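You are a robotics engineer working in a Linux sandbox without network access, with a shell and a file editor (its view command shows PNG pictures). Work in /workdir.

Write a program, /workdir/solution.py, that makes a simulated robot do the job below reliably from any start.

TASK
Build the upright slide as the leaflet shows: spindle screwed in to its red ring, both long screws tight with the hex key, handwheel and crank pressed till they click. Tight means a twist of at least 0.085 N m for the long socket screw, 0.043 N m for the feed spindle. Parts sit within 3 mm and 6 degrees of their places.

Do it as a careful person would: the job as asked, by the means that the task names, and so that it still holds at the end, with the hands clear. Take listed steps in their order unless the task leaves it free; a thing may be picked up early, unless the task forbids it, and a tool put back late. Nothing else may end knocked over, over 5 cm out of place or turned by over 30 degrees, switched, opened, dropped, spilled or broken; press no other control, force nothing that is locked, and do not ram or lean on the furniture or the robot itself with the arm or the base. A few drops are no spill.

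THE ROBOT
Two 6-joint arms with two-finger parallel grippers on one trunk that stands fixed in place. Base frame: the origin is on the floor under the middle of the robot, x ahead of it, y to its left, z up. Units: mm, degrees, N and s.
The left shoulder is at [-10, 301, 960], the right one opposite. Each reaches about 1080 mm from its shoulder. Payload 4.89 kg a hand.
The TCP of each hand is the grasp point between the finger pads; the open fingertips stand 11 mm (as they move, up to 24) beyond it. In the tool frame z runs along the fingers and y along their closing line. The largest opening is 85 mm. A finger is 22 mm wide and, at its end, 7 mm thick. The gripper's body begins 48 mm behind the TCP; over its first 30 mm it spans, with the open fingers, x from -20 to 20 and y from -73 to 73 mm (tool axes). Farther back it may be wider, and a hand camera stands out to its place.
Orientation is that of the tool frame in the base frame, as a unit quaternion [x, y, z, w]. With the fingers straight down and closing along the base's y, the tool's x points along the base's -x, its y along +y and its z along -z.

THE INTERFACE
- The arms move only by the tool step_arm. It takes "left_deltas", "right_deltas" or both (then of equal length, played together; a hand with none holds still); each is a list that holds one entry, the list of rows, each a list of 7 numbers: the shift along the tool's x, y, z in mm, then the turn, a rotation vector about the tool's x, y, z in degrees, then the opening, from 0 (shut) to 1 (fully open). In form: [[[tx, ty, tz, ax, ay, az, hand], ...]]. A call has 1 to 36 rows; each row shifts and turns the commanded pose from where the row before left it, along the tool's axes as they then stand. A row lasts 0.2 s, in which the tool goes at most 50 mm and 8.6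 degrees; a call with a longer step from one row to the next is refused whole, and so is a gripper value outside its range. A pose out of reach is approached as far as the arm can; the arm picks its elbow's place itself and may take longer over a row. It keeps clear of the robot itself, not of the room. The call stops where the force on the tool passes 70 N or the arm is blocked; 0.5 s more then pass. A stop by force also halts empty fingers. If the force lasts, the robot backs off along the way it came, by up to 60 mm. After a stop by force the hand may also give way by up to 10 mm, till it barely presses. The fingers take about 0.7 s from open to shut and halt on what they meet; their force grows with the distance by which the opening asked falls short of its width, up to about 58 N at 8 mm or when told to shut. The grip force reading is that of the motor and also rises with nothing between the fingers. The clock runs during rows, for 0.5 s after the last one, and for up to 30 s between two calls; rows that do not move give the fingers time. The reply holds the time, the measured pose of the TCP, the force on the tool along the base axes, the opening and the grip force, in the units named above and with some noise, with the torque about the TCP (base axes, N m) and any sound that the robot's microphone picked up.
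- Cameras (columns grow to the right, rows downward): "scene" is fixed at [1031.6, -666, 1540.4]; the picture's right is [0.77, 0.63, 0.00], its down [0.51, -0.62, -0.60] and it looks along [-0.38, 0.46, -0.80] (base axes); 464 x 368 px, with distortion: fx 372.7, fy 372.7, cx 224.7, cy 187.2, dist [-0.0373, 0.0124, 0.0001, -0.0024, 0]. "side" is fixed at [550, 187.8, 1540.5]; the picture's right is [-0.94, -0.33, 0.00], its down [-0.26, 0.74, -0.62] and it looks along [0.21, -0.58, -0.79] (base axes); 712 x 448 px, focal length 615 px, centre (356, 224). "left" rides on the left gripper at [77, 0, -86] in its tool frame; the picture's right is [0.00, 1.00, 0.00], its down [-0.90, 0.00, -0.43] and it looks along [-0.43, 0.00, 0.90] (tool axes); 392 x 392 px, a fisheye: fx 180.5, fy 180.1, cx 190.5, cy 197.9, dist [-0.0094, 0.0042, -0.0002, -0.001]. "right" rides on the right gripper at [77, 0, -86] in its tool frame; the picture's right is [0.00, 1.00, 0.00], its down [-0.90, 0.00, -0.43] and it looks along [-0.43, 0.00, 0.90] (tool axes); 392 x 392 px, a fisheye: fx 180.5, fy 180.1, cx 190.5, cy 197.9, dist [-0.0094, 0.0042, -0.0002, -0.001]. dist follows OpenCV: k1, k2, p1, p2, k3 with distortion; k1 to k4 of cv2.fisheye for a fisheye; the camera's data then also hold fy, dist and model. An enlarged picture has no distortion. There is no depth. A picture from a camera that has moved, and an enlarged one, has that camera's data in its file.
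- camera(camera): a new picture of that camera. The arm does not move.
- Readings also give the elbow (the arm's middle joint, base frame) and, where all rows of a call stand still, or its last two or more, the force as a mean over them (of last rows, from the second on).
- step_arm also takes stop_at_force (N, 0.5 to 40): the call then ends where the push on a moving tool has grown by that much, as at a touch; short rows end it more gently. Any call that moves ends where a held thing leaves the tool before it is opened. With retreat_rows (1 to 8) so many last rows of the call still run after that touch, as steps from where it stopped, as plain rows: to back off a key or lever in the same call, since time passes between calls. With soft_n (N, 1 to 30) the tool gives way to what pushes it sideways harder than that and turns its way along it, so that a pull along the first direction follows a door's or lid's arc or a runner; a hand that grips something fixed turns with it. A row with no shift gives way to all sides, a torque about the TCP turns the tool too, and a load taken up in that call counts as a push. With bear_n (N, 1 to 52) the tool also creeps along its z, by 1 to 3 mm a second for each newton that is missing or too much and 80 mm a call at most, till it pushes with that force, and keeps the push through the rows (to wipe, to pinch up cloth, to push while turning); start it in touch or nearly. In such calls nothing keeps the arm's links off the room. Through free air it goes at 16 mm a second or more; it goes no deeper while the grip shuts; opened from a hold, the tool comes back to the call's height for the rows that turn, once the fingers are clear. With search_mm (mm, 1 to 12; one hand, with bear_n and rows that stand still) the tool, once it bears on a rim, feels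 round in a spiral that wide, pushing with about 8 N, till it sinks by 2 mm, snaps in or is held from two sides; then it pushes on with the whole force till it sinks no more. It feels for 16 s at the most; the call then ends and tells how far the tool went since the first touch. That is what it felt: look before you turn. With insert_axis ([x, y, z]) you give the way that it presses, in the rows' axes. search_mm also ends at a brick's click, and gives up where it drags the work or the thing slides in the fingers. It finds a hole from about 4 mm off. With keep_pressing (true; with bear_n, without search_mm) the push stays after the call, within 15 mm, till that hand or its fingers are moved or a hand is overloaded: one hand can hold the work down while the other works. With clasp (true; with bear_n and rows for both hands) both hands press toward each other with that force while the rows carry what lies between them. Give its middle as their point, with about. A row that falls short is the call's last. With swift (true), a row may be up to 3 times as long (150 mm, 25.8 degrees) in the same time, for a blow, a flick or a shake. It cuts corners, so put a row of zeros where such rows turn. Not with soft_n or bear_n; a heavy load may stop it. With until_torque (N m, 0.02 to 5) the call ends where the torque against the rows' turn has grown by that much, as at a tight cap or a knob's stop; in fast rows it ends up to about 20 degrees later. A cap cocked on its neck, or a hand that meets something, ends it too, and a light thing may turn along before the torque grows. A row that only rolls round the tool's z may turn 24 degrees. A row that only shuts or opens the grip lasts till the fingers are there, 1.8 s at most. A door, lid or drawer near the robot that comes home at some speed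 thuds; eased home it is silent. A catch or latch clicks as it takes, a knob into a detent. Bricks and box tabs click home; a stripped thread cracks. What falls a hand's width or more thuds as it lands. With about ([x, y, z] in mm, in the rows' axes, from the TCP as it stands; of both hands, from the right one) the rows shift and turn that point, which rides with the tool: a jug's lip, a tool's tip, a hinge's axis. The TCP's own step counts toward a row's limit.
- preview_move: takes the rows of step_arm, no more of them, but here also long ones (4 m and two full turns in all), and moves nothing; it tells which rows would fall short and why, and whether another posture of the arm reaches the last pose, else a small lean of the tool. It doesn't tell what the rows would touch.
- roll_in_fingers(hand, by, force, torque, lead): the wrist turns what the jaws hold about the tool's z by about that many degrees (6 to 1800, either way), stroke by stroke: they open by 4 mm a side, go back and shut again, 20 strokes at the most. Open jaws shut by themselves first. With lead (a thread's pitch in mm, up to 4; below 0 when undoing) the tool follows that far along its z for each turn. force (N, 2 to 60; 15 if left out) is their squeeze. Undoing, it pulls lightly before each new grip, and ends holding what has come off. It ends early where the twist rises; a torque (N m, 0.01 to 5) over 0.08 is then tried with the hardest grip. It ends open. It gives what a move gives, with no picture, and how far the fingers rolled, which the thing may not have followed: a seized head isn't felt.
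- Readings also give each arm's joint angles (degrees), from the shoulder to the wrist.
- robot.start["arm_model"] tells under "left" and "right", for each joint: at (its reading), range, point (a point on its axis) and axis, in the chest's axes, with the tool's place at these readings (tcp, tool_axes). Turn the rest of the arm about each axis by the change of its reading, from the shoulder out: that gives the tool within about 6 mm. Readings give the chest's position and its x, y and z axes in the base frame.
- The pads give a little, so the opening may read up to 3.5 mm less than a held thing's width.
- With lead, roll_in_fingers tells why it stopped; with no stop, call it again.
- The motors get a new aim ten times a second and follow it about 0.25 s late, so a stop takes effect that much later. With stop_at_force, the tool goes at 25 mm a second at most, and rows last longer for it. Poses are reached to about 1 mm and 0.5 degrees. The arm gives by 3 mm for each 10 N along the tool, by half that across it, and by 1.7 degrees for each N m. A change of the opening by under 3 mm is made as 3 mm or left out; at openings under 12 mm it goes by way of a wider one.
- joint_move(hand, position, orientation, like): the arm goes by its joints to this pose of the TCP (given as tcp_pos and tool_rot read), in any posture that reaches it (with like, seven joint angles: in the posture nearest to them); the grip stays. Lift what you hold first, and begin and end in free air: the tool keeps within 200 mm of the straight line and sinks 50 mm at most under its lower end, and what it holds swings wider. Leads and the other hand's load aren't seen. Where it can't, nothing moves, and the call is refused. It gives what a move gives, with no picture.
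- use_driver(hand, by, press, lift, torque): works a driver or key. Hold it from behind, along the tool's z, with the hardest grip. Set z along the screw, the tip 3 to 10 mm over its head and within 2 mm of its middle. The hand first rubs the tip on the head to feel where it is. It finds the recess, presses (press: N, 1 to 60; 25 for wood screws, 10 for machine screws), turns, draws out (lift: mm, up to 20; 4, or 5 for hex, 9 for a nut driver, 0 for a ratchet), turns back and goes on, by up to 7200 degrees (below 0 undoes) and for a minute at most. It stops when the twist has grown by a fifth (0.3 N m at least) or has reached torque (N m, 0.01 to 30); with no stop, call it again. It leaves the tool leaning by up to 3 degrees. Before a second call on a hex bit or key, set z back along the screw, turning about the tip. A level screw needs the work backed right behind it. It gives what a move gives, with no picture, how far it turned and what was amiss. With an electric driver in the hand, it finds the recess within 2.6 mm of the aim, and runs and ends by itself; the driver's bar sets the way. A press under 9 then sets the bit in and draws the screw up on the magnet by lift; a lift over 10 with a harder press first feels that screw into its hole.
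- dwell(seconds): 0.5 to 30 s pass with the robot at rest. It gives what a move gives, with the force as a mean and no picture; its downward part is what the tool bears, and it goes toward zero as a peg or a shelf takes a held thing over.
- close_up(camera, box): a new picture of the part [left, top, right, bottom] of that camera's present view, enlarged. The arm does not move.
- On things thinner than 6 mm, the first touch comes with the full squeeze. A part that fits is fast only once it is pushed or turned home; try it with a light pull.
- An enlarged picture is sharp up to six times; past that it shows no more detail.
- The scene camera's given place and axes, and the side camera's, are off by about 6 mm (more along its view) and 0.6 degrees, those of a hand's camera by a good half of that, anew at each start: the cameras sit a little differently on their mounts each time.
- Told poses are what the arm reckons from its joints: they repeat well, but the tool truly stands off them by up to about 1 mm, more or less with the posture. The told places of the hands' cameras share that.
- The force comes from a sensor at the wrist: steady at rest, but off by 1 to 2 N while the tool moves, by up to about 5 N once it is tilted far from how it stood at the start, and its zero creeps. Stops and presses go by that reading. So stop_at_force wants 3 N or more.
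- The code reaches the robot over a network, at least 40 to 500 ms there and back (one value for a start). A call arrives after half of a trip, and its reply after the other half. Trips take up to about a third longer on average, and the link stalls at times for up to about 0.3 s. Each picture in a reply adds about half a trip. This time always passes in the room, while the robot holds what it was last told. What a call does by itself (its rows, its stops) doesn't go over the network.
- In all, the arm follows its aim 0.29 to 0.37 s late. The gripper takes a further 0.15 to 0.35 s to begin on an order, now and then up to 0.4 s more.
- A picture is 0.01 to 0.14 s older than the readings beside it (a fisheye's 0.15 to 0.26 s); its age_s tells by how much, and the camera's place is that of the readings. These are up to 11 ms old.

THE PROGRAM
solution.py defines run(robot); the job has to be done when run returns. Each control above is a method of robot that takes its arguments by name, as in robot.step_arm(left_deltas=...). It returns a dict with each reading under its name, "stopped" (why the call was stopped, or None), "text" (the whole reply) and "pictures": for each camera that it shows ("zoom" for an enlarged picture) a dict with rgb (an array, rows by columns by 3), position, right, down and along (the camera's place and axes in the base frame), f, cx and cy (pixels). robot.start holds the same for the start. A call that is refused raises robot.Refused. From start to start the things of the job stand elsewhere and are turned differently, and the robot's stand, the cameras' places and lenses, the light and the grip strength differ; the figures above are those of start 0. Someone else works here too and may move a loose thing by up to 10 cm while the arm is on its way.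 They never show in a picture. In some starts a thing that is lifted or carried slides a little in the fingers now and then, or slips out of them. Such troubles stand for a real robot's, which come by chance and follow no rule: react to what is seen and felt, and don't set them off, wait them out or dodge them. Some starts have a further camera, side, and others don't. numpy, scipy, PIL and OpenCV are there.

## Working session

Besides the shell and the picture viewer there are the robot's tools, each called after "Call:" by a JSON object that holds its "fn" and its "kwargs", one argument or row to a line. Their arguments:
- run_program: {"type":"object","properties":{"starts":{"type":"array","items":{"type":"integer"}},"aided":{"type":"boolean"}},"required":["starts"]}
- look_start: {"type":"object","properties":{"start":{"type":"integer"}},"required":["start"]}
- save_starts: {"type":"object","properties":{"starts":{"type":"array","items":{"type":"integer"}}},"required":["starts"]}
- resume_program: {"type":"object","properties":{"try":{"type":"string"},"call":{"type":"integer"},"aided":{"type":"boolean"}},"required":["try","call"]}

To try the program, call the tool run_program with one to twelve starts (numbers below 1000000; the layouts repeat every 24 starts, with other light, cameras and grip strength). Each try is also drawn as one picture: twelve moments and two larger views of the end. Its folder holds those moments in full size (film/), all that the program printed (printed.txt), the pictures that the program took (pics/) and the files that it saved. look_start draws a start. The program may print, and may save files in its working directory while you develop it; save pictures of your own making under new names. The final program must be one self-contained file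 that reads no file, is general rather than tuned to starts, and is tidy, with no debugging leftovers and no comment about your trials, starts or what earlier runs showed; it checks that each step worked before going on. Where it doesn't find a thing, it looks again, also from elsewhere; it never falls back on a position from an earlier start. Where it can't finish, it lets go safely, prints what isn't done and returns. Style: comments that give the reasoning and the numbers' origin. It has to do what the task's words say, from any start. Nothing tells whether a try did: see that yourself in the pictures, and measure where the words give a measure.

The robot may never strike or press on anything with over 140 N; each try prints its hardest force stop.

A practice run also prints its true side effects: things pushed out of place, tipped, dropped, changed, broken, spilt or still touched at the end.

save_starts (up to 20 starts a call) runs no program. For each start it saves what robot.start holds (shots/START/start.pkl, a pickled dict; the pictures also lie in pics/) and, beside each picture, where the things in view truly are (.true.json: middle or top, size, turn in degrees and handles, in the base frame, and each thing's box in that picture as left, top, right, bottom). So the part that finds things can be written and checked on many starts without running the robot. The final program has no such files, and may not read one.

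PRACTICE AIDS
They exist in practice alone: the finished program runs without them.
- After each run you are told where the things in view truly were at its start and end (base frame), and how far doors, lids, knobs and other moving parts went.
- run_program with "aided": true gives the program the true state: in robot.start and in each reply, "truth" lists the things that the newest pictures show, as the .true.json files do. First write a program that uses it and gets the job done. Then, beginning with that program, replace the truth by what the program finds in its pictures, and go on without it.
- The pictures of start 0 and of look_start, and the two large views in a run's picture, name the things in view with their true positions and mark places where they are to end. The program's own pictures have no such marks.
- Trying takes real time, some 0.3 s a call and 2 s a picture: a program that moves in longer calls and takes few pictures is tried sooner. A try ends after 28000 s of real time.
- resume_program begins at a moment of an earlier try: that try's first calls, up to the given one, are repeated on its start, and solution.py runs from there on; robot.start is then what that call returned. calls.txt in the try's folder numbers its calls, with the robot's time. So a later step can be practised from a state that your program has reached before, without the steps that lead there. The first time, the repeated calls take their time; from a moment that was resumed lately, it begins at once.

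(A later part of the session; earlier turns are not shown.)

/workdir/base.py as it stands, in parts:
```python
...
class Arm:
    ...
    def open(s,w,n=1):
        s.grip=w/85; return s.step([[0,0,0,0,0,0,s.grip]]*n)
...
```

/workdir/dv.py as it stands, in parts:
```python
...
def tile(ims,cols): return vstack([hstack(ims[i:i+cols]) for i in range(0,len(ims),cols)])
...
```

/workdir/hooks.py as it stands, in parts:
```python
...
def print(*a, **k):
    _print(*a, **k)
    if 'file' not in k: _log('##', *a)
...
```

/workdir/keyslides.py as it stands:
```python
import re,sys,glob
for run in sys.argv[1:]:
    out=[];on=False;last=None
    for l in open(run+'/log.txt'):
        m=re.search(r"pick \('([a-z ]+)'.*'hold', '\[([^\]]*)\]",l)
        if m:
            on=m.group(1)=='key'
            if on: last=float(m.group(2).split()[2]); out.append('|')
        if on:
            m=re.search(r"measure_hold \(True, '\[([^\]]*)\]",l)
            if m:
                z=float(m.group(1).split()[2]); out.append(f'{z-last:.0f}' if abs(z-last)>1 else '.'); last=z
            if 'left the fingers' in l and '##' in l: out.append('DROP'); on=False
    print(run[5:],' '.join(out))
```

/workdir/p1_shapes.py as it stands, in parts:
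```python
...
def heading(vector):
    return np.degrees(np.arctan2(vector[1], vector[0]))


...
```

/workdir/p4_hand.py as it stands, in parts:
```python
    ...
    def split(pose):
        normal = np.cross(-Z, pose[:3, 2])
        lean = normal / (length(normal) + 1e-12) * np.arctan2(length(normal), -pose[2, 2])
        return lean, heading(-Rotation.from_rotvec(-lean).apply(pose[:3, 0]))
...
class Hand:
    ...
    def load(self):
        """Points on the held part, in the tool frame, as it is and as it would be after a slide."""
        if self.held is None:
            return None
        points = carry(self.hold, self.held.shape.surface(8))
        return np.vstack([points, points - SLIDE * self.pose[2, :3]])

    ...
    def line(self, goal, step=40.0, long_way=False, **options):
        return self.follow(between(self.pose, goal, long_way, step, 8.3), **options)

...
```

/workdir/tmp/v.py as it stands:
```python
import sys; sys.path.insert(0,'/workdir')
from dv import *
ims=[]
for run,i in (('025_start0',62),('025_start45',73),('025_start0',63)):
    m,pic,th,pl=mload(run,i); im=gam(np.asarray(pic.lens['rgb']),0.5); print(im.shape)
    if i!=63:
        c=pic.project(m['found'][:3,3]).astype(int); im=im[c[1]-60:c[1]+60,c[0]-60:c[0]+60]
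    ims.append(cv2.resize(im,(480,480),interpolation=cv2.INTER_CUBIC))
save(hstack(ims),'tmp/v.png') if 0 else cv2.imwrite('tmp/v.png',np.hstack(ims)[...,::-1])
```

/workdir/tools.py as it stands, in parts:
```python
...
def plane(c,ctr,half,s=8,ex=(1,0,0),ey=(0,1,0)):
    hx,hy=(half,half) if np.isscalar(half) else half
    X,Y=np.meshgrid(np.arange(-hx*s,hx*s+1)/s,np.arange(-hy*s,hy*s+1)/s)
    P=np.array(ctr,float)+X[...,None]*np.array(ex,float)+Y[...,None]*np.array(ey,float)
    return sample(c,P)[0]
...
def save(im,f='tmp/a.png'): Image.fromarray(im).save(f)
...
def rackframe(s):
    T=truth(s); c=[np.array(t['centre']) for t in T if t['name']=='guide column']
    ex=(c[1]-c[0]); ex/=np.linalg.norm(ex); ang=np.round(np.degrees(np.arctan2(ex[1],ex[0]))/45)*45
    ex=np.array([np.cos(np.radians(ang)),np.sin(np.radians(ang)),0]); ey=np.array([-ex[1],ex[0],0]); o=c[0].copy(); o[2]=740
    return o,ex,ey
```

Call:
{"fn": "run_program", "kwargs": {
  "starts": [148,155,184,185,188,190,191],
  "aided": true
}}

```text
start 148: the program ran to its end; ended at 1464 s after 679 calls; force stops 0; side effects: none; picture: runs/041_start148/film.png
truly, at the start (base frame, mm): slide foot middle [871.0, -299.0, 751.0], turned 28.0 degrees; guide column middle [735.0, -90.0, 794.0], turned -90.0 degrees; red buffer ring middle [980.0, 3.0, 744.0], turned 46.0 degrees; guide column middle [780.0, -90.0, 794.0], turned -90.0 degrees; red buffer ring middle [720.0, 30.0, 744.0], turned -52.0 degrees; slide table middle [715.0, -280.0, 761.0], turned 147.0 degrees; thrust ring middle [767.0, 25.0, 743.0], turned 10.0 degrees; head plate middle [736.0, -396.0, 748.0], turned 21.0 degrees; graduated collar middle [900.0, -130.0, 746.0], turned 130.0 degrees;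 long socket screw middle [734.0, -22.0, 806.0], turned -90.0 degrees; long socket screw middle [770.0, -22.0, 806.0], turned -90.0 degrees; feed spindle middle [825.0, -90.0, 786.0], turned -90.0 degrees; slide handwheel middle [903.0, -448.0, 748.0], turned -51.0 degrees; crank handle middle [761.0, -186.0, 746.0], turned 118.0 degrees; stepped shaft middle [730.0, 90.0, 774.0], turned -90.0 degrees; blue hex key middle [826.0, -22.0, 797.0], turned -90.0 degrees
truly, at the end (base frame, mm): slide foot middle [871.0, -299.0, 751.0], turned 27.0 degrees; guide column middle [892.0, -288.0, 802.0], turned 116.0 degrees; red buffer ring middle [892.0, -288.0, 766.0], turned 78.0 degrees; guide column middle [849.0, -310.0, 802.0], turned -75.0 degrees; red buffer ring middle [849.0, -310.0, 766.0], turned -141.0 degrees; slide table middle [869.0, -295.0, 791.0], turned -153.0 degrees; thrust ring middle [871.0, -299.0, 848.0], turned -54.0 degrees; head plate middle [871.0, -299.0, 856.0], turned -153.0 degrees; graduated collar middle [871.0, -299.0, 870.0], turned 52.0 degrees; long socket screw middle [892.0, -288.0, 808.0], turned -110.0 degrees; long socket screw middle [850.0, -310.0, 808.0], turned -23.0 degrees; feed spindle middle [871.0, -299.0, 844.0], turned -167.0 degrees; slide handwheel middle [871.0, -299.0, 885.0], turned -158.0 degrees; crank handle middle [853.0, -306.0, 903.0], turned 45.0 degrees; leaflet middle [1129.0, -284.0, 873.0], turned -103.0 degrees; blue hex key middle [826.0, -21.0, 797.0], turned -90.0 degrees
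truly, parts that move: door turns from 0 (shut) to 100 (open) degrees: 0 at the start, 0 to 0 on the way, 0 at the end
The upright slide is built.

start 155: the program ran to its end; ended at 1678 s after 719 calls; force stops 0; side effects: none; picture: runs/041_start155/film.png
truly, at the start (base frame, mm): slide foot middle [917.0, -218.0, 751.0], turned 55.0 degrees; guide column middle [785.0, -90.0, 794.0], turned -90.0 degrees; red buffer ring middle [753.0, 53.0, 744.0], turned 22.0 degrees; guide column middle [830.0, -90.0, 794.0], turned -90.0 degrees; red buffer ring middle [1049.0, -228.0, 744.0], turned -178.0 degrees; slide table middle [796.0, -204.0, 761.0], turned 172.0 degrees; thrust ring middle [731.0, -266.0, 743.0], turned -74.0 degrees; head plate middle [799.0, -354.0, 748.0], turned 102.0 degrees; graduated collar middle [1045.0, -169.0, 746.0], turned 116.0 degrees; long socket screw middle [784.0, -22.0, 806.0], turned -90.0 degrees; long socket screw middle [820.0, -22.0, 806.0], turned -90.0 degrees; feed spindle middle [875.0, -90.0, 786.0], turned -90.0 degrees; slide handwheel middle [937.0, -400.0, 748.0], turned 4.0 degrees; crank handle middle [733.0, -142.0, 746.0], turned 34.0 degrees; stepped shaft middle [780.0, 90.0, 774.0], turned -90.0 degrees; gear spacer middle [770.0, 190.0, 744.0], turned -90.0 degrees
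truly, at the end (base frame, mm): slide foot middle [870.0, -280.0, 751.0], turned 25.0 degrees; guide column middle [892.0, -270.0, 802.0], turned -153.0 degrees; red buffer ring middle [848.0, -290.0, 766.0], turned -38.0 degrees; guide column middle [848.0, -290.0, 802.0], turned -66.0 degrees; red buffer ring middle [892.0, -270.0, 766.0], turned -117.0 degrees; slide table middle [869.0, -276.0, 791.0], turned -156.0 degrees; thrust ring middle [870.0, -280.0, 848.0], turned 53.0 degrees; head plate middle [870.0, -280.0, 856.0], turned -155.0 degrees; graduated collar middle [870.0, -280.0, 870.0], turned -46.0 degrees; long socket screw middle [892.0, -270.0, 808.0], turned -112.0 degrees; long socket screw middle [848.0, -290.0, 808.0], turned -67.0 degrees; feed spindle middle [870.0, -280.0, 844.0], turned 175.0 degrees; slide handwheel middle [870.0, -280.0, 885.0], turned -156.0 degrees; crank handle middle [853.0, -288.0, 903.0], turned 42.0 degrees; blue hex key middle [875.0, -22.0, 797.0], turned -90.0 degrees; leaflet middle [1184.0, -252.0, 873.0], turned -90.0 degrees
truly, parts that move: door turns from 0 (shut) to 100 (open) degrees: 0 at the start, 0 to 0 on the way, 0 at the end
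The upright slide is built.

start 184: the program ran to its end; ended at 1477 s after 689 calls; force stops 0; side effects: none; picture: runs/041_start184/film.png
truly, at the start (base frame, mm): slide foot middle [807.0, -363.0, 751.0], turned 44.0 degrees; guide column middle [685.0, -190.0, 794.0], turned -90.0 degrees; red buffer ring middle [879.0, -96.0, 744.0], turned -20.0 degrees; guide column middle [730.0, -190.0, 794.0], turned -90.0 degrees; red buffer ring middle [885.0, -249.0, 744.0], turned -69.0 degrees; slide table middle [658.0, -410.0, 761.0], turned -86.0 degrees; thrust ring middle [668.0, -64.0, 743.0], turned 82.0 degrees; head plate middle [735.0, -543.0, 748.0], turned 54.0 degrees; graduated collar middle [657.0, -252.0, 746.0], turned 98.0 degrees; long socket screw middle [684.0, -122.0, 806.0], turned -90.0 degrees; long socket screw middle [720.0, -122.0, 806.0], turned -90.0 degrees; feed spindle middle [775.0, -190.0, 786.0], turned -90.0 degrees; slide handwheel middle [860.0, -511.0, 748.0], turned 42.0 degrees; crank handle middle [833.0, -251.0, 746.0], turned -6.0 degrees; stepped shaft middle [680.0, -10.0, 774.0], turned -90.0 degrees; gear spacer middle [670.0, 90.0, 744.0], turned -90.0 degrees
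truly, at the end (base frame, mm): slide foot middle [807.0, -363.0, 751.0], turned 44.0 degrees; guide column middle [824.0, -347.0, 802.0], turned 121.0 degrees; red buffer ring middle [789.0, -381.0, 766.0], turned 29.0 degrees; guide column middle [789.0, -380.0, 802.0], turned -84.0 degrees; red buffer ring middle [825.0, -346.0, 766.0], turned -59.0 degrees; slide table middle [804.0, -361.0, 791.0], turned -136.0 degrees; thrust ring middle [807.0, -364.0, 848.0], turned 50.0 degrees; head plate middle [807.0, -364.0, 856.0], turned 44.0 degrees; graduated collar middle [807.0, -364.0, 870.0], turned 86.0 degrees; long socket screw middle [824.0, -347.0, 808.0], turned 12.0 degrees; long socket screw middle [789.0, -380.0, 808.0], turned 32.0 degrees; feed spindle middle [807.0, -364.0, 844.0], turned 14.0 degrees; slide handwheel middle [807.0, -364.0, 885.0], turned -136.0 degrees; crank handle middle [793.0, -377.0, 903.0], turned 45.0 degrees; blue hex key middle [776.0, -121.0, 797.0], turned -90.0 degrees; leaflet middle [1082.0, -326.0, 873.0], turned -101.0 degrees
The upright slide is built.

start 185: the program ran to its end; ended at 1355 s after 688 calls; force stops 0; side effects: none; picture: runs/041_start185/film.png
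truly, at the start (base frame, mm): slide foot middle [880.0, -166.0, 751.0], turned -82.0 degrees; guide column middle [685.0, -90.0, 794.0], turned -90.0 degrees; red buffer ring middle [652.0, -143.0, 744.0], turned -177.0 degrees; guide column middle [730.0, -90.0, 794.0], turned -90.0 degrees; red buffer ring middle [815.0, -442.0, 744.0], turned 157.0 degrees; slide table middle [765.0, -259.0, 761.0], turned -177.0 degrees; thrust ring middle [874.0, 16.0, 743.0], turned 156.0 degrees; head plate middle [653.0, -431.0, 748.0], turned -75.0 degrees; graduated collar middle [646.0, -260.0, 746.0], turned -167.0 degrees; long socket screw middle [684.0, -22.0, 806.0], turned -90.0 degrees; long socket screw middle [720.0, -22.0, 806.0], turned -90.0 degrees; feed spindle middle [775.0, -90.0, 786.0], turned -90.0 degrees; slide handwheel middle [750.0, -329.0, 748.0], turned 176.0 degrees; crank handle middle [837.0, -258.0, 746.0], turned 88.0 degrees; stepped shaft middle [680.0, 90.0, 774.0], turned -90.0 degrees; short shaft middle [715.0, 90.0, 767.0], turned -90.0 degrees
truly, at the end (base frame, mm): slide foot middle [846.0, -181.0, 751.0], turned -81.0 degrees; guide column middle [843.0, -157.0, 802.0], turned 149.0 degrees; red buffer ring middle [850.0, -204.0, 766.0], turned -138.0 degrees; guide column middle [850.0, -204.0, 802.0], turned -100.0 degrees; red buffer ring middle [843.0, -156.0, 766.0], turned 165.0 degrees; slide table middle [842.0, -181.0, 791.0], turned -81.0 degrees; thrust ring middle [846.0, -180.0, 848.0], turned 135.0 degrees; head plate middle [846.0, -180.0, 856.0], turned -82.0 degrees; graduated collar middle [847.0, -180.0, 870.0], turned 142.0 degrees; long socket screw middle [843.0, -157.0, 808.0], turned 129.0 degrees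; long socket screw middle [850.0, -204.0, 808.0], turned -98.0 degrees; feed spindle middle [846.0, -180.0, 844.0], turned 174.0 degrees; slide handwheel middle [846.0, -180.0, 885.0], turned -80.0 degrees; crank handle middle [850.0, -199.0, 903.0], turned 99.0 degrees; blue hex key middle [775.0, -22.0, 797.0], turned -90.0 degrees; leaflet middle [1049.0, -282.0, 873.0], turned -93.0 degrees
  setback: the fingers did not close on the head plate
  setback: the head plate is not where it was
The upright slide is built.

start 188: the program ran to its end; ended at 1241 s after 604 calls; force stops 0; side effects: none; picture: runs/041_start188/film.png
truly, at the start (base frame, mm): slide foot middle [777.0, 396.0, 751.0], turned -115.0 degrees; guide column middle [513.0, 456.0, 794.0], turned -45.0 degrees; red buffer ring middle [461.0, 417.0, 744.0], turned -91.0 degrees; guide column middle [545.0, 488.0, 794.0], turned -45.0 degrees; red buffer ring middle [804.0, 264.0, 744.0], turned 146.0 degrees; slide table middle [636.0, 384.0, 761.0], turned -137.0 degrees; thrust ring middle [536.0, 644.0, 743.0], turned 148.0 degrees; head plate middle [713.0, 217.0, 748.0], turned -35.0 degrees; graduated collar middle [847.0, 327.0, 746.0], turned 134.0 degrees; long socket screw middle [464.0, 503.0, 806.0], turned -45.0 degrees; long socket screw middle [489.0, 529.0, 806.0], turned -45.0 degrees; feed spindle middle [576.0, 520.0, 786.0], turned -45.0 degrees; slide handwheel middle [556.0, 416.0, 748.0], turned 63.0 degrees; crank handle middle [624.0, 681.0, 746.0], turned 26.0 degrees; blue hex key middle [529.0, 568.0, 797.0], turned -45.0 degrees; stepped shaft middle [382.0, 580.0, 774.0], turned -45.0 degrees
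truly, at the end (base frame, mm): slide foot middle [777.0, 396.0, 751.0], turned -115.0 degrees; guide column middle [787.0, 418.0, 802.0], turned 68.0 degrees; red buffer ring middle [767.0, 374.0, 766.0], turned -80.0 degrees; guide column middle [766.0, 374.0, 802.0], turned -59.0 degrees; red buffer ring middle [788.0, 418.0, 766.0], turned 176.0 degrees; slide table middle [773.0, 397.0, 791.0], turned -115.0 degrees; thrust ring middle [777.0, 395.0, 848.0], turned -102.0 degrees; head plate middle [777.0, 396.0, 856.0], turned 65.0 degrees; graduated collar middle [777.0, 396.0, 870.0], turned 124.0 degrees; long socket screw middle [787.0, 418.0, 808.0], turned 54.0 degrees; long socket screw middle [767.0, 374.0, 808.0], turned 62.0 degrees; feed spindle middle [777.0, 396.0, 844.0], turned -144.0 degrees; slide handwheel middle [777.0, 396.0, 885.0], turned -115.0 degrees; crank handle middle [624.0, 681.0, 746.0], turned 26.0 degrees; blue hex key middle [528.0, 569.0, 797.0], turned -45.0 degrees; red cross screwdriver middle [502.0, 770.0, 797.0], turned -45.0 degrees
truly, parts that move: door turns from 0 (shut) to 100 (open) degrees: 0 at the start, 0 to 0 on the way, 0 at the end
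  setback: the fingers met something above the crank
  setback: the fingers met something above the crank
  setback: the fingers met something above the crank
  setback: the fingers met something above the crank
  setback: the fingers met something above the crank
  setback: the fingers met something above the crank
Not done: fitting the crank; pressing the crank home; clearing the hands

start 190: the program ran to its end; ended at 1495 s after 627 calls; force stops 0; side effects: none; picture: runs/041_start190/film.png
truly, at the start (base frame, mm): slide foot middle [757.0, -211.0, 751.0], turned 82.0 degrees; guide column middle [685.0, -90.0, 794.0], turned -90.0 degrees; red buffer ring middle [667.0, 31.0, 744.0], turned 132.0 degrees; guide column middle [730.0, -90.0, 794.0], turned -90.0 degrees; red buffer ring middle [637.0, -385.0, 744.0], turned 167.0 degrees; slide table middle [654.0, -145.0, 761.0], turned 170.0 degrees; thrust ring middle [920.0, -142.0, 743.0], turned -119.0 degrees; head plate middle [902.0, -322.0, 748.0], turned 30.0 degrees; graduated collar middle [607.0, -264.0, 746.0], turned -135.0 degrees; long socket screw middle [684.0, -22.0, 806.0], turned -90.0 degrees; long socket screw middle [720.0, -22.0, 806.0], turned -90.0 degrees; feed spindle middle [775.0, -90.0, 786.0], turned -90.0 degrees; slide handwheel middle [764.0, -336.0, 748.0], turned -43.0 degrees; crank handle middle [854.0, -166.0, 746.0], turned 124.0 degrees; stepped shaft middle [680.0, 90.0, 774.0], turned -90.0 degrees; blue hex key middle [776.0, -22.0, 797.0], turned -90.0 degrees
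truly, at the end (base frame, mm): slide foot middle [757.0, -212.0, 751.0], turned 81.0 degrees; guide column middle [761.0, -188.0, 802.0], turned 151.0 degrees; red buffer ring middle [754.0, -236.0, 766.0], turned 92.0 degrees; guide column middle [753.0, -236.0, 802.0], turned -100.0 degrees; red buffer ring middle [761.0, -188.0, 766.0], turned -138.0 degrees; slide table middle [753.0, -212.0, 791.0], turned -99.0 degrees; thrust ring middle [757.0, -212.0, 848.0], turned 23.0 degrees; head plate middle [757.0, -212.0, 856.0], turned 81.0 degrees; graduated collar middle [757.0, -212.0, 870.0], turned -91.0 degrees; long socket screw middle [761.0, -188.0, 808.0], turned 60.0 degrees; long socket screw middle [753.0, -235.0, 808.0], turned 39.0 degrees; feed spindle middle [757.0, -212.0, 844.0], turned -160.0 degrees; slide handwheel middle [757.0, -212.0, 885.0], turned -100.0 degrees; crank handle middle [753.0, -231.0, 904.0], turned -143.0 degrees; blue hex key middle [776.0, -22.0, 797.0], turned -90.0 degrees; leaflet middle [1098.0, -239.0, 873.0], turned -97.0 degrees
  setback: the handwheel is not where it was
  setback: no clear way for the arm
  setback: no clear way for the arm
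  setback: no clear way for the arm
  setback: no clear way for the arm
  setback: no clear way for the arm
  setback: no clear way for the arm
Not done: pressing the crank home; clearing the hands

start 191: the program ran to its end; ended at 1326 s after 628 calls; force stops 0; side effects: none; picture: runs/041_start191/film.png
truly, at the start (base frame, mm): slide foot middle [829.0, -284.0, 751.0], turned 168.0 degrees; guide column middle [685.0, -90.0, 794.0], turned -90.0 degrees; red buffer ring middle [713.0, -234.0, 744.0], turned -164.0 degrees; guide column middle [730.0, -90.0, 794.0], turned -90.0 degrees; red buffer ring middle [841.0, 48.0, 744.0], turned -148.0 degrees; slide table middle [686.0, -178.0, 761.0], turned 3.0 degrees; thrust ring middle [855.0, -170.0, 743.0], turned 4.0 degrees; head plate middle [723.0, -477.0, 748.0], turned -28.0 degrees; graduated collar middle [651.0, -266.0, 746.0], turned 166.0 degrees; long socket screw middle [684.0, -22.0, 806.0], turned -90.0 degrees; long socket screw middle [720.0, -22.0, 806.0], turned -90.0 degrees; feed spindle middle [775.0, -90.0, 786.0], turned -90.0 degrees; slide handwheel middle [661.0, -375.0, 748.0], turned 82.0 degrees; crank handle middle [749.0, 47.0, 746.0], turned 20.0 degrees; blue hex key middle [776.0, -22.0, 797.0], turned -90.0 degrees; stepped shaft middle [680.0, 90.0, 774.0], turned -90.0 degrees
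truly, at the end (base frame, mm): slide foot middle [828.0, -285.0, 751.0], turned 168.0 degrees; guide column middle [805.0, -279.0, 802.0], turned 148.0 degrees; red buffer ring middle [852.0, -290.0, 766.0], turned 102.0 degrees; guide column middle [852.0, -290.0, 802.0], turned -104.0 degrees; red buffer ring middle [805.0, -279.0, 766.0], turned -79.0 degrees; slide table middle [828.0, -289.0, 791.0], turned -14.0 degrees; thrust ring middle [828.0, -285.0, 848.0], turned 34.0 degrees; head plate middle [829.0, -285.0, 856.0], turned -13.0 degrees; graduated collar middle [829.0, -285.0, 870.0], turned 169.0 degrees; long socket screw middle [805.0, -279.0, 808.0], turned 48.0 degrees; long socket screw middle [852.0, -290.0, 808.0], turned 18.0 degrees; feed spindle middle [828.0, -285.0, 844.0], turned -30.0 degrees; slide handwheel middle [828.0, -285.0, 885.0], turned -11.0 degrees; crank handle middle [847.0, -288.0, 903.0], turned 50.0 degrees; leaflet middle [1076.0, -177.0, 873.0], turned -97.0 degrees; blue hex key middle [776.0, -21.0, 797.0], turned -90.0 degrees
The upright slide is built.
```

```bash
cd /workdir; python3 keyslides.py runs/041_*; tail -42 runs/041_start188/log.txt | grep -v settle | cut -c1-260 | head -24; echo; tail -32 runs/041_start190/log.txt | cut -c1-260; cat v.py
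```

```text
041_start148 | . . . . . 3 . . . . . 6 . . . | 8 . . . 4 . 4 . | 5 . . . . . 2 . . .
041_start155 | . . . . . . . . . . . . . . . . 4 . 5 . . . | 7 . . . . . .
041_start184 | . . . . . . . 8 . . . | 11 . . . | . . . . . . . . . . . . . . . . .
041_start185 | . . . . . . . . . . . . . . . . . . . . . .
041_start188 | . . . . . . . . . . . . . . . . . . . . . .
041_start190 | . . . . 4 . . . . . . . . . . . . . . . . . .
041_start191 | . . . . . . . . . . . . . . . . . . . . . .
[1165.6|562]     step_arm {'stop_at_force': 6} [629.4, 669.5, 775.6] F [-1.1, 1.6, -0.7] T [-0.22, -0.12, 0.0] w 26.9 stopped in row 10 (left hand): the force on the tool changed by as muc
[1166.7|563] pick RAISED the fingers met something above the crank
[1166.7|563] ##   setback: the fingers met something above the crank
[1170.1|567] look tilt 0 dist 161 f 1032 cpu 0.2
[1170.1|567]   match99 find_again crank q0.87 [-0.04  0.34 -0.2 ] [616.25 696.75 746.71] truth crank handle [ 0.05  0.52 -0.71] tilt 90
[1170.1|567]   match100 find_again face q0.75 [-0.02  2.97 -5.78] [634.3  658.64 746.71] 
[1170.1|567]   match101 find_again crank q0.87 [-0.05  0.34 -0.2 ] [616.25 696.75 746.71] truth crank handle [ 0.04  0.52 -0.71] tilt 90
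[1170.1|567]   match102 find_again face q0.70 [ 0.06  3.02 -5.76] [634.37 658.67 746.71] 
[1183.8|573]     step_arm {'stop_at_force': 6} [630.6, 665.5, 780.7] F [-1.6, -0.4, 0.4] T [-0.03, -0.08, -0.03] w 26.9 stopped in row 7 (left hand): the force on the tool changed by as much
[1184.9|574] pick RAISED the fingers met something above the crank
[1184.9|574] ##   setback: the fingers met something above the crank
[1188.3|577] look tilt 0 dist 160 f 832 cpu 0.2
[1188.3|577]   match103 find_again crank q0.87 [ 0.01 -0.54  0.42] [615.7  697.16 746.71] truth crank handle [ 0.59  0.1  -0.71] tilt 90
[1188.3|577]   match104 find_again face q0.59 [ 0.19  2.2  -5.09] [633.91 659.14 746.71] 
[1188.3|577]   match105 find_again crank q0.87 [ 0.02 -0.54  0.42] [615.7  697.16 746.71] truth crank handle [ 0.59  0.1  -0.71] tilt 90
[1188.3|577]   match106 find_again face q0.54 [ 0.17  2.93 -6.62] [634.64 657.61 746.71] 
[1198.9|582]     step_arm {'stop_at_force': 6} [628.8, 668.8, 772.9] F [-0.7, 0.4, -1.0] T [-0.04, -0.06, 0.01] w 26.9 stopped in row 10 (left hand): the force on the tool changed by as muc
[1200.0|583] pick RAISED the fingers met something above the crank
[1200.0|583] ##   setback: the fingers met something above the crank
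[1203.0|586] look tilt 0 dist 160 f 827 cpu 0.2
[1203.0|586]   match107 find_again crank q0.88 [-0.05  0.05  0.18] [615.77 697.35 746.71] truth crank handle [ 0.54 -0.08 -0.71] tilt 90
[1203.0|586]   match108 find_again face q0.60 [ 0.1   2.81 -5.33] [633.97 659.31 746.71] 
[1203.0|586]   match109 find_again crank q0.88 [-0.05  0.05  0.18] [615.77 697.35 746.71] truth crank handle [ 0.54 -0.08 -0.71] tilt 90
[1203.0|586]   match110 find_again face q0.55 [ 0.2   3.29 -6.99] [634.47 657.67 746.71] 

[1440.4|600]   match100 find_again crank q0.86 [-0.09  0.47 -0.27] [ 806.02 -341.68  747.69] truth crank handle [ 0.01  1.69 -1.69] tilt 90
[1440.4|600]   match101 find_again face q0.51 [-0.23  7.09  3.93] [ 842.61 -317.55  747.69] 
[1448.8|604]   settle [ -0.19  -0.02 -14.62] 0.25 [ 0.01 -0.12  0.18] 0.25
[1451.9|605]     step_arm {'stop_at_force': 6} [831.4, -325.4, 768.8] F [-0.7, 0.1, -0.6] T [-0.04, -0.1, 0.0] w 27.3 
[1455.6|607] pick ('crank', '[ 831.31 -324.82  768.08] z[-0.28 -0.19 -0.94] yaw -146', 27, 'w', 12.9, 'hold', '[-21.22   0.    30.26] z[ 0.94  0.   -0.34] yaw -180') cpu 0.0
[1461.8|610] look tilt 0 dist 381 f 937 cpu 0.2
[1461.8|610]   match102 find_again foot q0.95 [-0.08  0.38 -0.62] [ 758.4  -213.8   741.36] truth slide foot [-1.4   1.8  -1.36] tilt 0
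[1465.2|612] look tilt 0 dist 140 f 831 cpu 0.2
[1465.2|612]   match103 aim face q1.00 [-2.    0.26] [ 753.47 -232.32  894.36] 
[1465.2|613]   match104 hold crank q0.80 [ 0.02  0.01 -0.34  1.07 -0.43 -0.06] [ 805.2  -314.33  912.72] truth crank handle [ 0.17  1.79 -1.25] tilt 70
[1465.2|613] measure_hold (True, '[-21.46  -0.35  30.69] z[ 0.93  0.   -0.36] yaw -180') cpu 0.5
[1470.7|615]   match105 seat crank q0.95 [0.05] [ 753.89 -233.03  912.47] truth crank handle [ 0.14  1.98 -0.47] tilt 1
[1470.7|615] measure_hold (True, '[-21.46  -0.35  30.74] z[ 0.93  0.   -0.36] yaw -180') cpu 0.2
[1473.6|616]   settle [ -0.41   0.7  -15.13] 0.20 [-0.11 -0.3   0.67] 0.20
[1476.7|617]     step_arm {'stop_at_force': 8, 'soft_n': 3} [765.7, -248.9, 917.7] F [0.0, -1.5, -0.1] T [0.28, -0.08, -0.19] w 12.9 stopped in row 11 (right hand): the force on the tool changed by as mu
[1476.7|617] lower_onto ('miss', array([-0.5 ,  0.25, -0.64])) cpu 0.7
[1482.5|620] attempt ('=======', 'fit', [('crank', 19.0)], True) cpu 4.2
[1484.4|621] touch RAISED no clear way for the arm
[1484.4|621] ##   setback: no clear way for the arm
[1486.1|622] touch RAISED no clear way for the arm
[1486.1|622] ##   setback: no clear way for the arm
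[1487.8|623] touch RAISED no clear way for the arm
[1487.8|623] ##   setback: no clear way for the arm
[1489.5|624] touch RAISED no clear way for the arm
[1489.5|624] ##   setback: no clear way for the arm
[1491.2|625] touch RAISED no clear way for the arm
[1491.2|625] ##   setback: no clear way for the arm
[1492.9|626] touch RAISED no clear way for the arm
[1492.9|626] ##   setback: no clear way for the arm
[1492.9|626] attempt ('=======', 'press', [], False) cpu 1.4
[1494.5|627]     step_arm {'stop_at_force': 10} [781.3, -269.8, 935.1] F [-0.3, -0.8, -1.6] T [0.33, -0.04, -0.18] w 0.0 
[1494.5|627] ## Not done: pressing the crank home; clearing the hands
"""v.py RUN id id ... : overlays of found poses, enlarged"""
from dv import *
run=sys.argv[1]; ims=[]
for i in map(int,sys.argv[2:]):
    m,pic,th,pl=mload(run,i); th.pose=m['found']; ims.append(overlay(pic,th,scale=1.0,text=f"{i} {m['who']}"))
    if len(sys.argv)<6: ims.append(gam(np.asarray(pic.lens['rgb']),0.7))
save(tile(ims,4 if len(ims)!=6 else 3),'tmp/v.png')
```

```bash
cd /workdir && python3 v.py 041_start188 99 107; grep -n "met something\|stop_at_force': 6" runs/041_start188/log.txt | tail -18 | cut -c1-200; ls runs/041_start188/film | tail -4; tail -30 runs/041_start188/calls.txt | cut -c1-160
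```

```text
380:[1146.2|552]     step_arm {'stop_at_force': 6} [628.9, 668.3, 774.1] F [-0.7, 0.3, -0.9] T [-0.03, -0.06, 0.0] w 26.9 stopped in row 11 (left hand): the force on the tool changed by as muc
381:[1147.4|553] pick RAISED the fingers met something above the crank
382:[1147.4|553] ##   setback: the fingers met something above the crank
389:[1165.6|562]     step_arm {'stop_at_force': 6} [629.4, 669.5, 775.6] F [-1.1, 1.6, -0.7] T [-0.22, -0.12, 0.0] w 26.9 stopped in row 10 (left hand): the force on the tool changed by as muc
390:[1166.7|563] pick RAISED the fingers met something above the crank
391:[1166.7|563] ##   setback: the fingers met something above the crank
398:[1183.8|573]     step_arm {'stop_at_force': 6} [630.6, 665.5, 780.7] F [-1.6, -0.4, 0.4] T [-0.03, -0.08, -0.03] w 26.9 stopped in row 7 (left hand): the force on the tool changed by as much
399:[1184.9|574] pick RAISED the fingers met something above the crank
400:[1184.9|574] ##   setback: the fingers met something above the crank
407:[1198.9|582]     step_arm {'stop_at_force': 6} [628.8, 668.8, 772.9] F [-0.7, 0.4, -1.0] T [-0.04, -0.06, 0.01] w 26.9 stopped in row 10 (left hand): the force on the tool changed by as muc
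408:[1200.0|583] pick RAISED the fingers met something above the crank
409:[1200.0|583] ##   setback: the fingers met something above the crank
416:[1216.4|591]     step_arm {'stop_at_force': 6} [628.3, 669.7, 772.2] F [-0.5, -0.1, -1.4] T [0.05, -0.02, 0.01] w 26.9 stopped in row 10 (left hand): the force on the tool changed by as muc
417:[1217.5|592] pick RAISED the fingers met something above the crank
418:[1217.5|592] ##   setback: the fingers met something above the crank
425:[1235.0|602]     step_arm {'stop_at_force': 6} [630.5, 665.8, 780.2] F [-0.2, 0.4, -0.5] T [-0.04, 0.02, 0.02] w 26.9 stopped in row 7 (left hand): the force on the tool changed by as much
426:[1236.1|603] pick RAISED the fingers met something above the crank
427:[1236.1|603] ##   setback: the fingers met something above the crank
08_808s.png
09_949s.png
10_1110s.png
11_1241s.png
575 1186.0 s step_arm
576 1188.3 s step_arm
577 1188.4 s close_up
578 1191.1 s step_arm
579 1193.4 s step_arm
580 1194.5 s step_arm
581 1196.2 s step_arm
582 1198.9 s step_arm
583 1200.0 s step_arm
584 1201.1 s step_arm
585 1203.0 s step_arm
586 1203.1 s close_up
587 1209.5 s step_arm
588 1211.0 s step_arm
589 1212.1 s step_arm
590 1213.8 s step_arm
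591 1216.4 s step_arm
592 1217.5 s step_arm
593 1218.6 s step_arm
594 1219.5 s step_arm
595 1221.0 s step_arm
596 1221.2 s close_up
597 1223.2 s step_arm
598 1228.7 s step_arm
599 1230.2 s step_arm
600 1231.2 s step_arm
601 1232.9 s step_arm
602 1235.0 s step_arm
603 1236.1 s step_arm
604 1240.8 s step_arm
```

View /workdir/tmp/v.png

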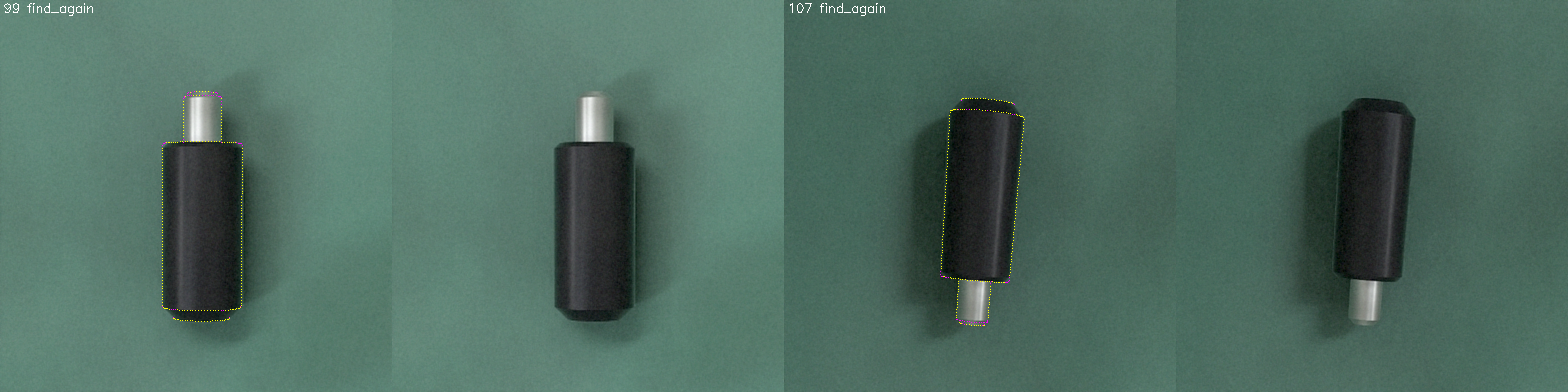

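View /workdir/runs/041_start188/film.png

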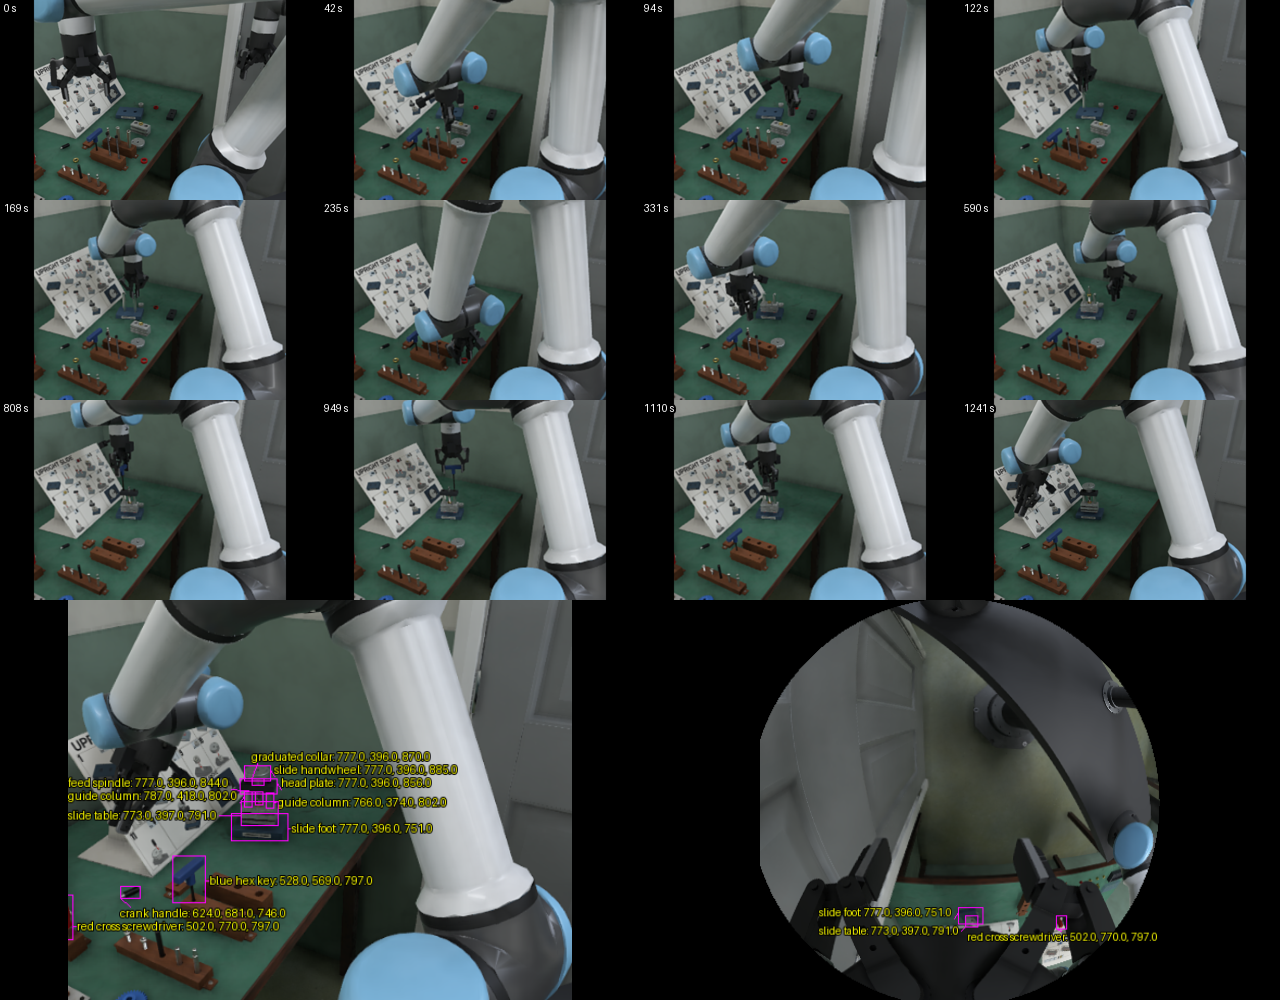

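```bash
cd /workdir && cat dv.py | head -60; python3 - <<'E'
from dv import *
for n in range(24):
    o,ex,ey=rackframe(n); seen=set()
    import glob,json
    for s in (n,n+24):
      for f in glob.glob(f'shots/{s}/**/*.true.json',recursive=True):
        T=json.load(open(f)); T=T if isinstance(T,list) else T.get('things',T)
        for t in T:
            if 'leaflet' in t['name']:
                c=np.array(t['centre'])-o; k=(round(c@ex),round(c@ey),round(c[2]),round(t['yaw']-heading(ex)),tuple(t['size']),t.get('tilt'))
                seen.add(k)
    print(n,sorted(seen,key=lambda k:k[1]))
E
```

```text
"""offline helpers: exec the parts, overlays"""
import sys, time, os
import tools
from tools import load, corr, hstack, vstack, gam, save, truth, rackframe, glob, json, pickle, Image
for f in ('p1_shapes.py','p2_vision.py','p3_bench.py','p4_hand.py','p5_grasp.py','p6_job.py'):
    if os.path.exists(f): exec(compile(open(f).read(),f,'exec'))
def overlay(pic,shape,pose,scale=1.5,g=0.7,text=None,crop=False):
    o=Outline(pic,shape,pose,[Play(X,1)],np.zeros(1))
    im=cv2.resize(gam(np.asarray(pic.lens['rgb']),g),None,fx=scale,fy=scale,interpolation=cv2.INTER_CUBIC)
    if len(o.points):
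        px,n,_=o.at(np.zeros(1)); st=pic.edge_strength(px,n,1)
        q=(px+0.5)*scale-0.5
        for p,s in zip(q,st):
            cv2.circle(im,tuple(np.round(p).astype(int)),0 if scale<2.5 else 1,(255,255,0) if s>0.25 else (255,0,255),-1)
        if crop:
            lo=np.maximum(q.min(0)-25,0).astype(int); hi=(q.max(0)+25).astype(int); im=im[lo[1]:hi[1],lo[0]:hi[0]].copy()
    if text: cv2.putText(im,text,(3,12),0,0.42,(255,255,255))
    return im
def tile(ims,cols): return vstack([hstack(ims[i:i+cols]) for i in range(0,len(ims),cols)])
def mshape(v):
    s=Shape(); s.__dict__.update(v); s.circles=[(*c,0)[:3] for c in s.circles]; return s
def mload(run,i):
    m=pickle.load(open(f'runs/{run}/m{i:03d}.pkl','rb'))
    pic=Picture(m['lens'],m['pose'],m['tool'],[Thing(mshape(s),p) for s,p in m['blockers']])
    return m,pic,Thing(mshape(m['shape']),m['start'],m['name']),[Play(*p) for p in m['plays']]
def overlay(pic,thing,scale=1.5,g=0.7,text=None,crop=False):
    o=Outline(pic,thing,[Play(X,1)],np.zeros(1))
    im=cv2.resize(gam(np.asarray(pic.lens['rgb']),g),None,fx=scale,fy=scale,interpolation=cv2.INTER_CUBIC)
    if len(o.points):
        px,n,_=o.at(np.zeros(1)); st=pic.edge_strength(px,n,1); q=(px+0.5)*scale-0.5
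        for p,s in zip(q,st): cv2.circle(im,tuple(np.round(p).astype(int)),0 if scale<2.5 else 1,(255,255,0) if s>0.25 else (255,0,255),-1)
        if crop:
            lo=np.maximum(q.min(0)-25,0).astype(int); hi=(q.max(0)+25).astype(int); im=im[lo[1]:hi[1],lo[0]:hi[0]].copy()
    if text: cv2.putText(im,text,(3,12),0,0.42,(255,255,255))
    return im
np.set_printoptions(precision=2,suppress=True,linewidth=200)
0 []
1 []
2 []
3 []
4 []
5 []
6 []
7 []
8 []
9 []
10 []
11 []
12 []
13 []
14 []
15 []
16 []
17 []
18 []
19 []
20 []
21 []
22 []
23 []
```

```bash
cd /workdir && cat tools.py | head -50; grep -l leaflet shots/*/pics/*.true.json | wc -l; grep -h -o '"name": "leaflet"[^}]*}' shots/2/pics/*.true.json | head -2; python3 -c "
import json,glob
for f in glob.glob('shots/20/pics/*.true.json')[:1]: print(open(f).read()[:600])"
```

```text
import numpy as np, cv2, json, glob, pickle
from PIL import Image
def load(path):
    d=json.load(open(path.replace('.png','.json')))
    d['rgb']=np.array(Image.open(path).convert('RGB'))
    for k in ('position','right','down','along'): d[k]=np.array(d[k],float)
    return d
def project(c,P):
    P=np.asarray(P,float)-c['position']
    x,y,z=P@c['right'],P@c['down'],P@c['along']
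    m=c.get('model')
    if m=='fisheye':
        r=np.hypot(x,y)+1e-9; t=np.arctan2(r,z); k=c['dist']
        td=t*(1+k[0]*t**2+k[1]*t**4+k[2]*t**6+k[3]*t**8)
        a,b=td*x/r,td*y/r
    else:
        z=np.where(z>1e-6,z,1e-6)
        a,b=x/z,y/z
        if m=='radial':
            k1,k2,p1,p2,k3=c['dist']; r2=a*a+b*b; s=1+k1*r2+k2*r2**2+k3*r2**3
            a,b=a*s+2*p1*a*b+p2*(r2+2*a*a), b*s+p1*(r2+2*b*b)+2*p2*a*b
    return np.stack([c['f']*a+c['cx'],c.get('fy',c['f'])*b+c['cy']],-1)
def sample(c,P):
    uv=project(c,P).astype(np.float32)
    h,w=c['rgb'].shape[:2]
    ok=(uv[...,0]>0)&(uv[...,0]<w-1)&(uv[...,1]>0)&(uv[...,1]<h-1)
    return cv2.remap(c['rgb'],uv[...,0],uv[...,1],cv2.INTER_CUBIC),ok
def sheet(files,out,cols=4,scale=1.0,label=True):
    from PIL import ImageDraw
    ims=[Image.open(f).convert('RGB') if isinstance(f,str) else Image.fromarray(f) for f in files]
    ims=[i.resize((int(i.width*scale),int(i.height*scale)),Image.LANCZOS) for i in ims]
    w=max(i.width for i in ims);h=max(i.height for i in ims)
    W=Image.new('RGB',(w*min(cols,len(ims)),h*((len(ims)+cols-1)//cols)))
    for k,i in enumerate(ims):
        if label and isinstance(files[k],str): ImageDraw.Draw(i).text((3,3),files[k].split('/')[-1],fill='yellow')
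        W.paste(i,((k%cols)*w,(k//cols)*h))
    W.save(out)
from scipy.spatial.transform import Rotation as Rot
from scipy.optimize import least_squares
from scipy import ndimage as ndi
def plane(c,ctr,half,s=8,ex=(1,0,0),ey=(0,1,0)):
    hx,hy=(half,half) if np.isscalar(half) else half
    X,Y=np.meshgrid(np.arange(-hx*s,hx*s+1)/s,np.arange(-hy*s,hy*s+1)/s)
    P=np.array(ctr,float)+X[...,None]*np.array(ex,float)+Y[...,None]*np.array(ey,float)
    return sample(c,P)[0]
def grid(im,s,step=5):
    im=im.copy(); h,w=im.shape[:2]; cy,cx=h//2,w//2
    for k in range(-100,101):
        x=int(round(cx+k*step*s)); y=int(round(cy+k*step*s))
        L=14 if k%2==0 else 7
0
{"time_s": 0.0, "things": [{"name": "slide foot", "centre": [777.0, 396.0, 751.0], "size": [116.0, 76.0, 22.0], "yaw": -115.0, "tilt": 0, "foot_top_z": [740.0, 762.0], "box": [332, 272, 410, 301]}, {"name": "guide column", "centre": [513.0, 456.0, 794.0], "size": [14.0, 13.0, 100.0], "yaw": -45.0, "tilt": 0, "foot_top_z": [744.0, 844.0], "box": [346, 294, 357, 348]}, {"name": "red buffer ring", "centre": [461.0, 417.0, 744.0], "size": [24.0, 23.0, 8.0], "yaw": -91.0, "tilt": 0, "foot_top_z": [740.0, 748.0], "box": [378, 379, 390, 395]}, {"name": "guide column", "centre": [545.0, 488.0, 794.0],
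```

```bash
cd /workdir && ls runs/041_start188/pics | head -40 | tr '\n' ' '; cat > rect.py <<'E'
from dv import *
import tools
run=sys.argv[1]; n=int(run.split('start')[1])%24; o,ex,ey=rackframe(n)
ims=[]
for f in sys.argv[2:]:
    c=load(glob.glob(f'runs/{run}/pics/{f}*.png')[0]) if f[0]!='s' else load(f)
    im=tools.plane(c,o+200*ex+60*ey,(200,200),s=1.2,ex=ex,ey=-ey).copy()
    for x in (287,): cv2.line(im,(int((x-0)*1.2),0),(int(x*1.2),479),(255,0,255),1)
    for x in range(0,400,50): cv2.putText(im,str(x),(int(x*1.2),12),0,0.35,(255,255,0))
    for y in range(-100,260,50): cv2.putText(im,str(y),(0,int((260-y)*1.2)),0,0.35,(255,255,0))
    ims.append(im)
save(tile(ims,3),'tmp/v.png')
E
python3 rect.py 041_start188 shots/20/pics/000_scene.png 013 014 2>&1 | tail -3; ls shots/20/pics
```

```text
000_left.json 000_left.png 000_right.json 000_right.png 000_scene.json 000_scene.png 000_side.json 000_side.png 005_zoom.json 005_zoom.png 007_zoom.json 007_zoom.png 010_zoom.json 010_zoom.png 012_zoom.json 012_zoom.png 014_zoom.json 014_zoom.png 017_zoom.json 017_zoom.png 019_zoom.json 019_zoom.png 022_zoom.json 022_zoom.png 025_zoom.json 025_zoom.png 034_zoom.json 034_zoom.png 037_zoom.json 037_zoom.png 039_zoom.json 039_zoom.png 041_zoom.json 041_zoom.png 044_zoom.json 044_zoom.png 046_zoom.json 046_zoom.png 048_zoom.json 048_zoom.png     c=load(glob.glob(f'runs/{run}/pics/{f}*.png')[0]) if f[0]!='s' else load(f)
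           ~~~~~~~~~~~~~~~~~~~~~~~~~~~~~~~~~~~~~~^^^
IndexError: list index out of range
000_left.json
000_left.png
000_left.true.json
000_right.json
000_right.png
000_right.true.json
000_scene.json
000_scene.png
000_scene.true.json
000_side.json
000_side.png
000_side.true.json
```

```bash
cd /workdir && python3 rect.py 041_start188 shots/20/pics/000_scene.png shots/20/pics/000_side.png 037 039 041 044 2>&1 | tail -3
```

```text
(no output)
```

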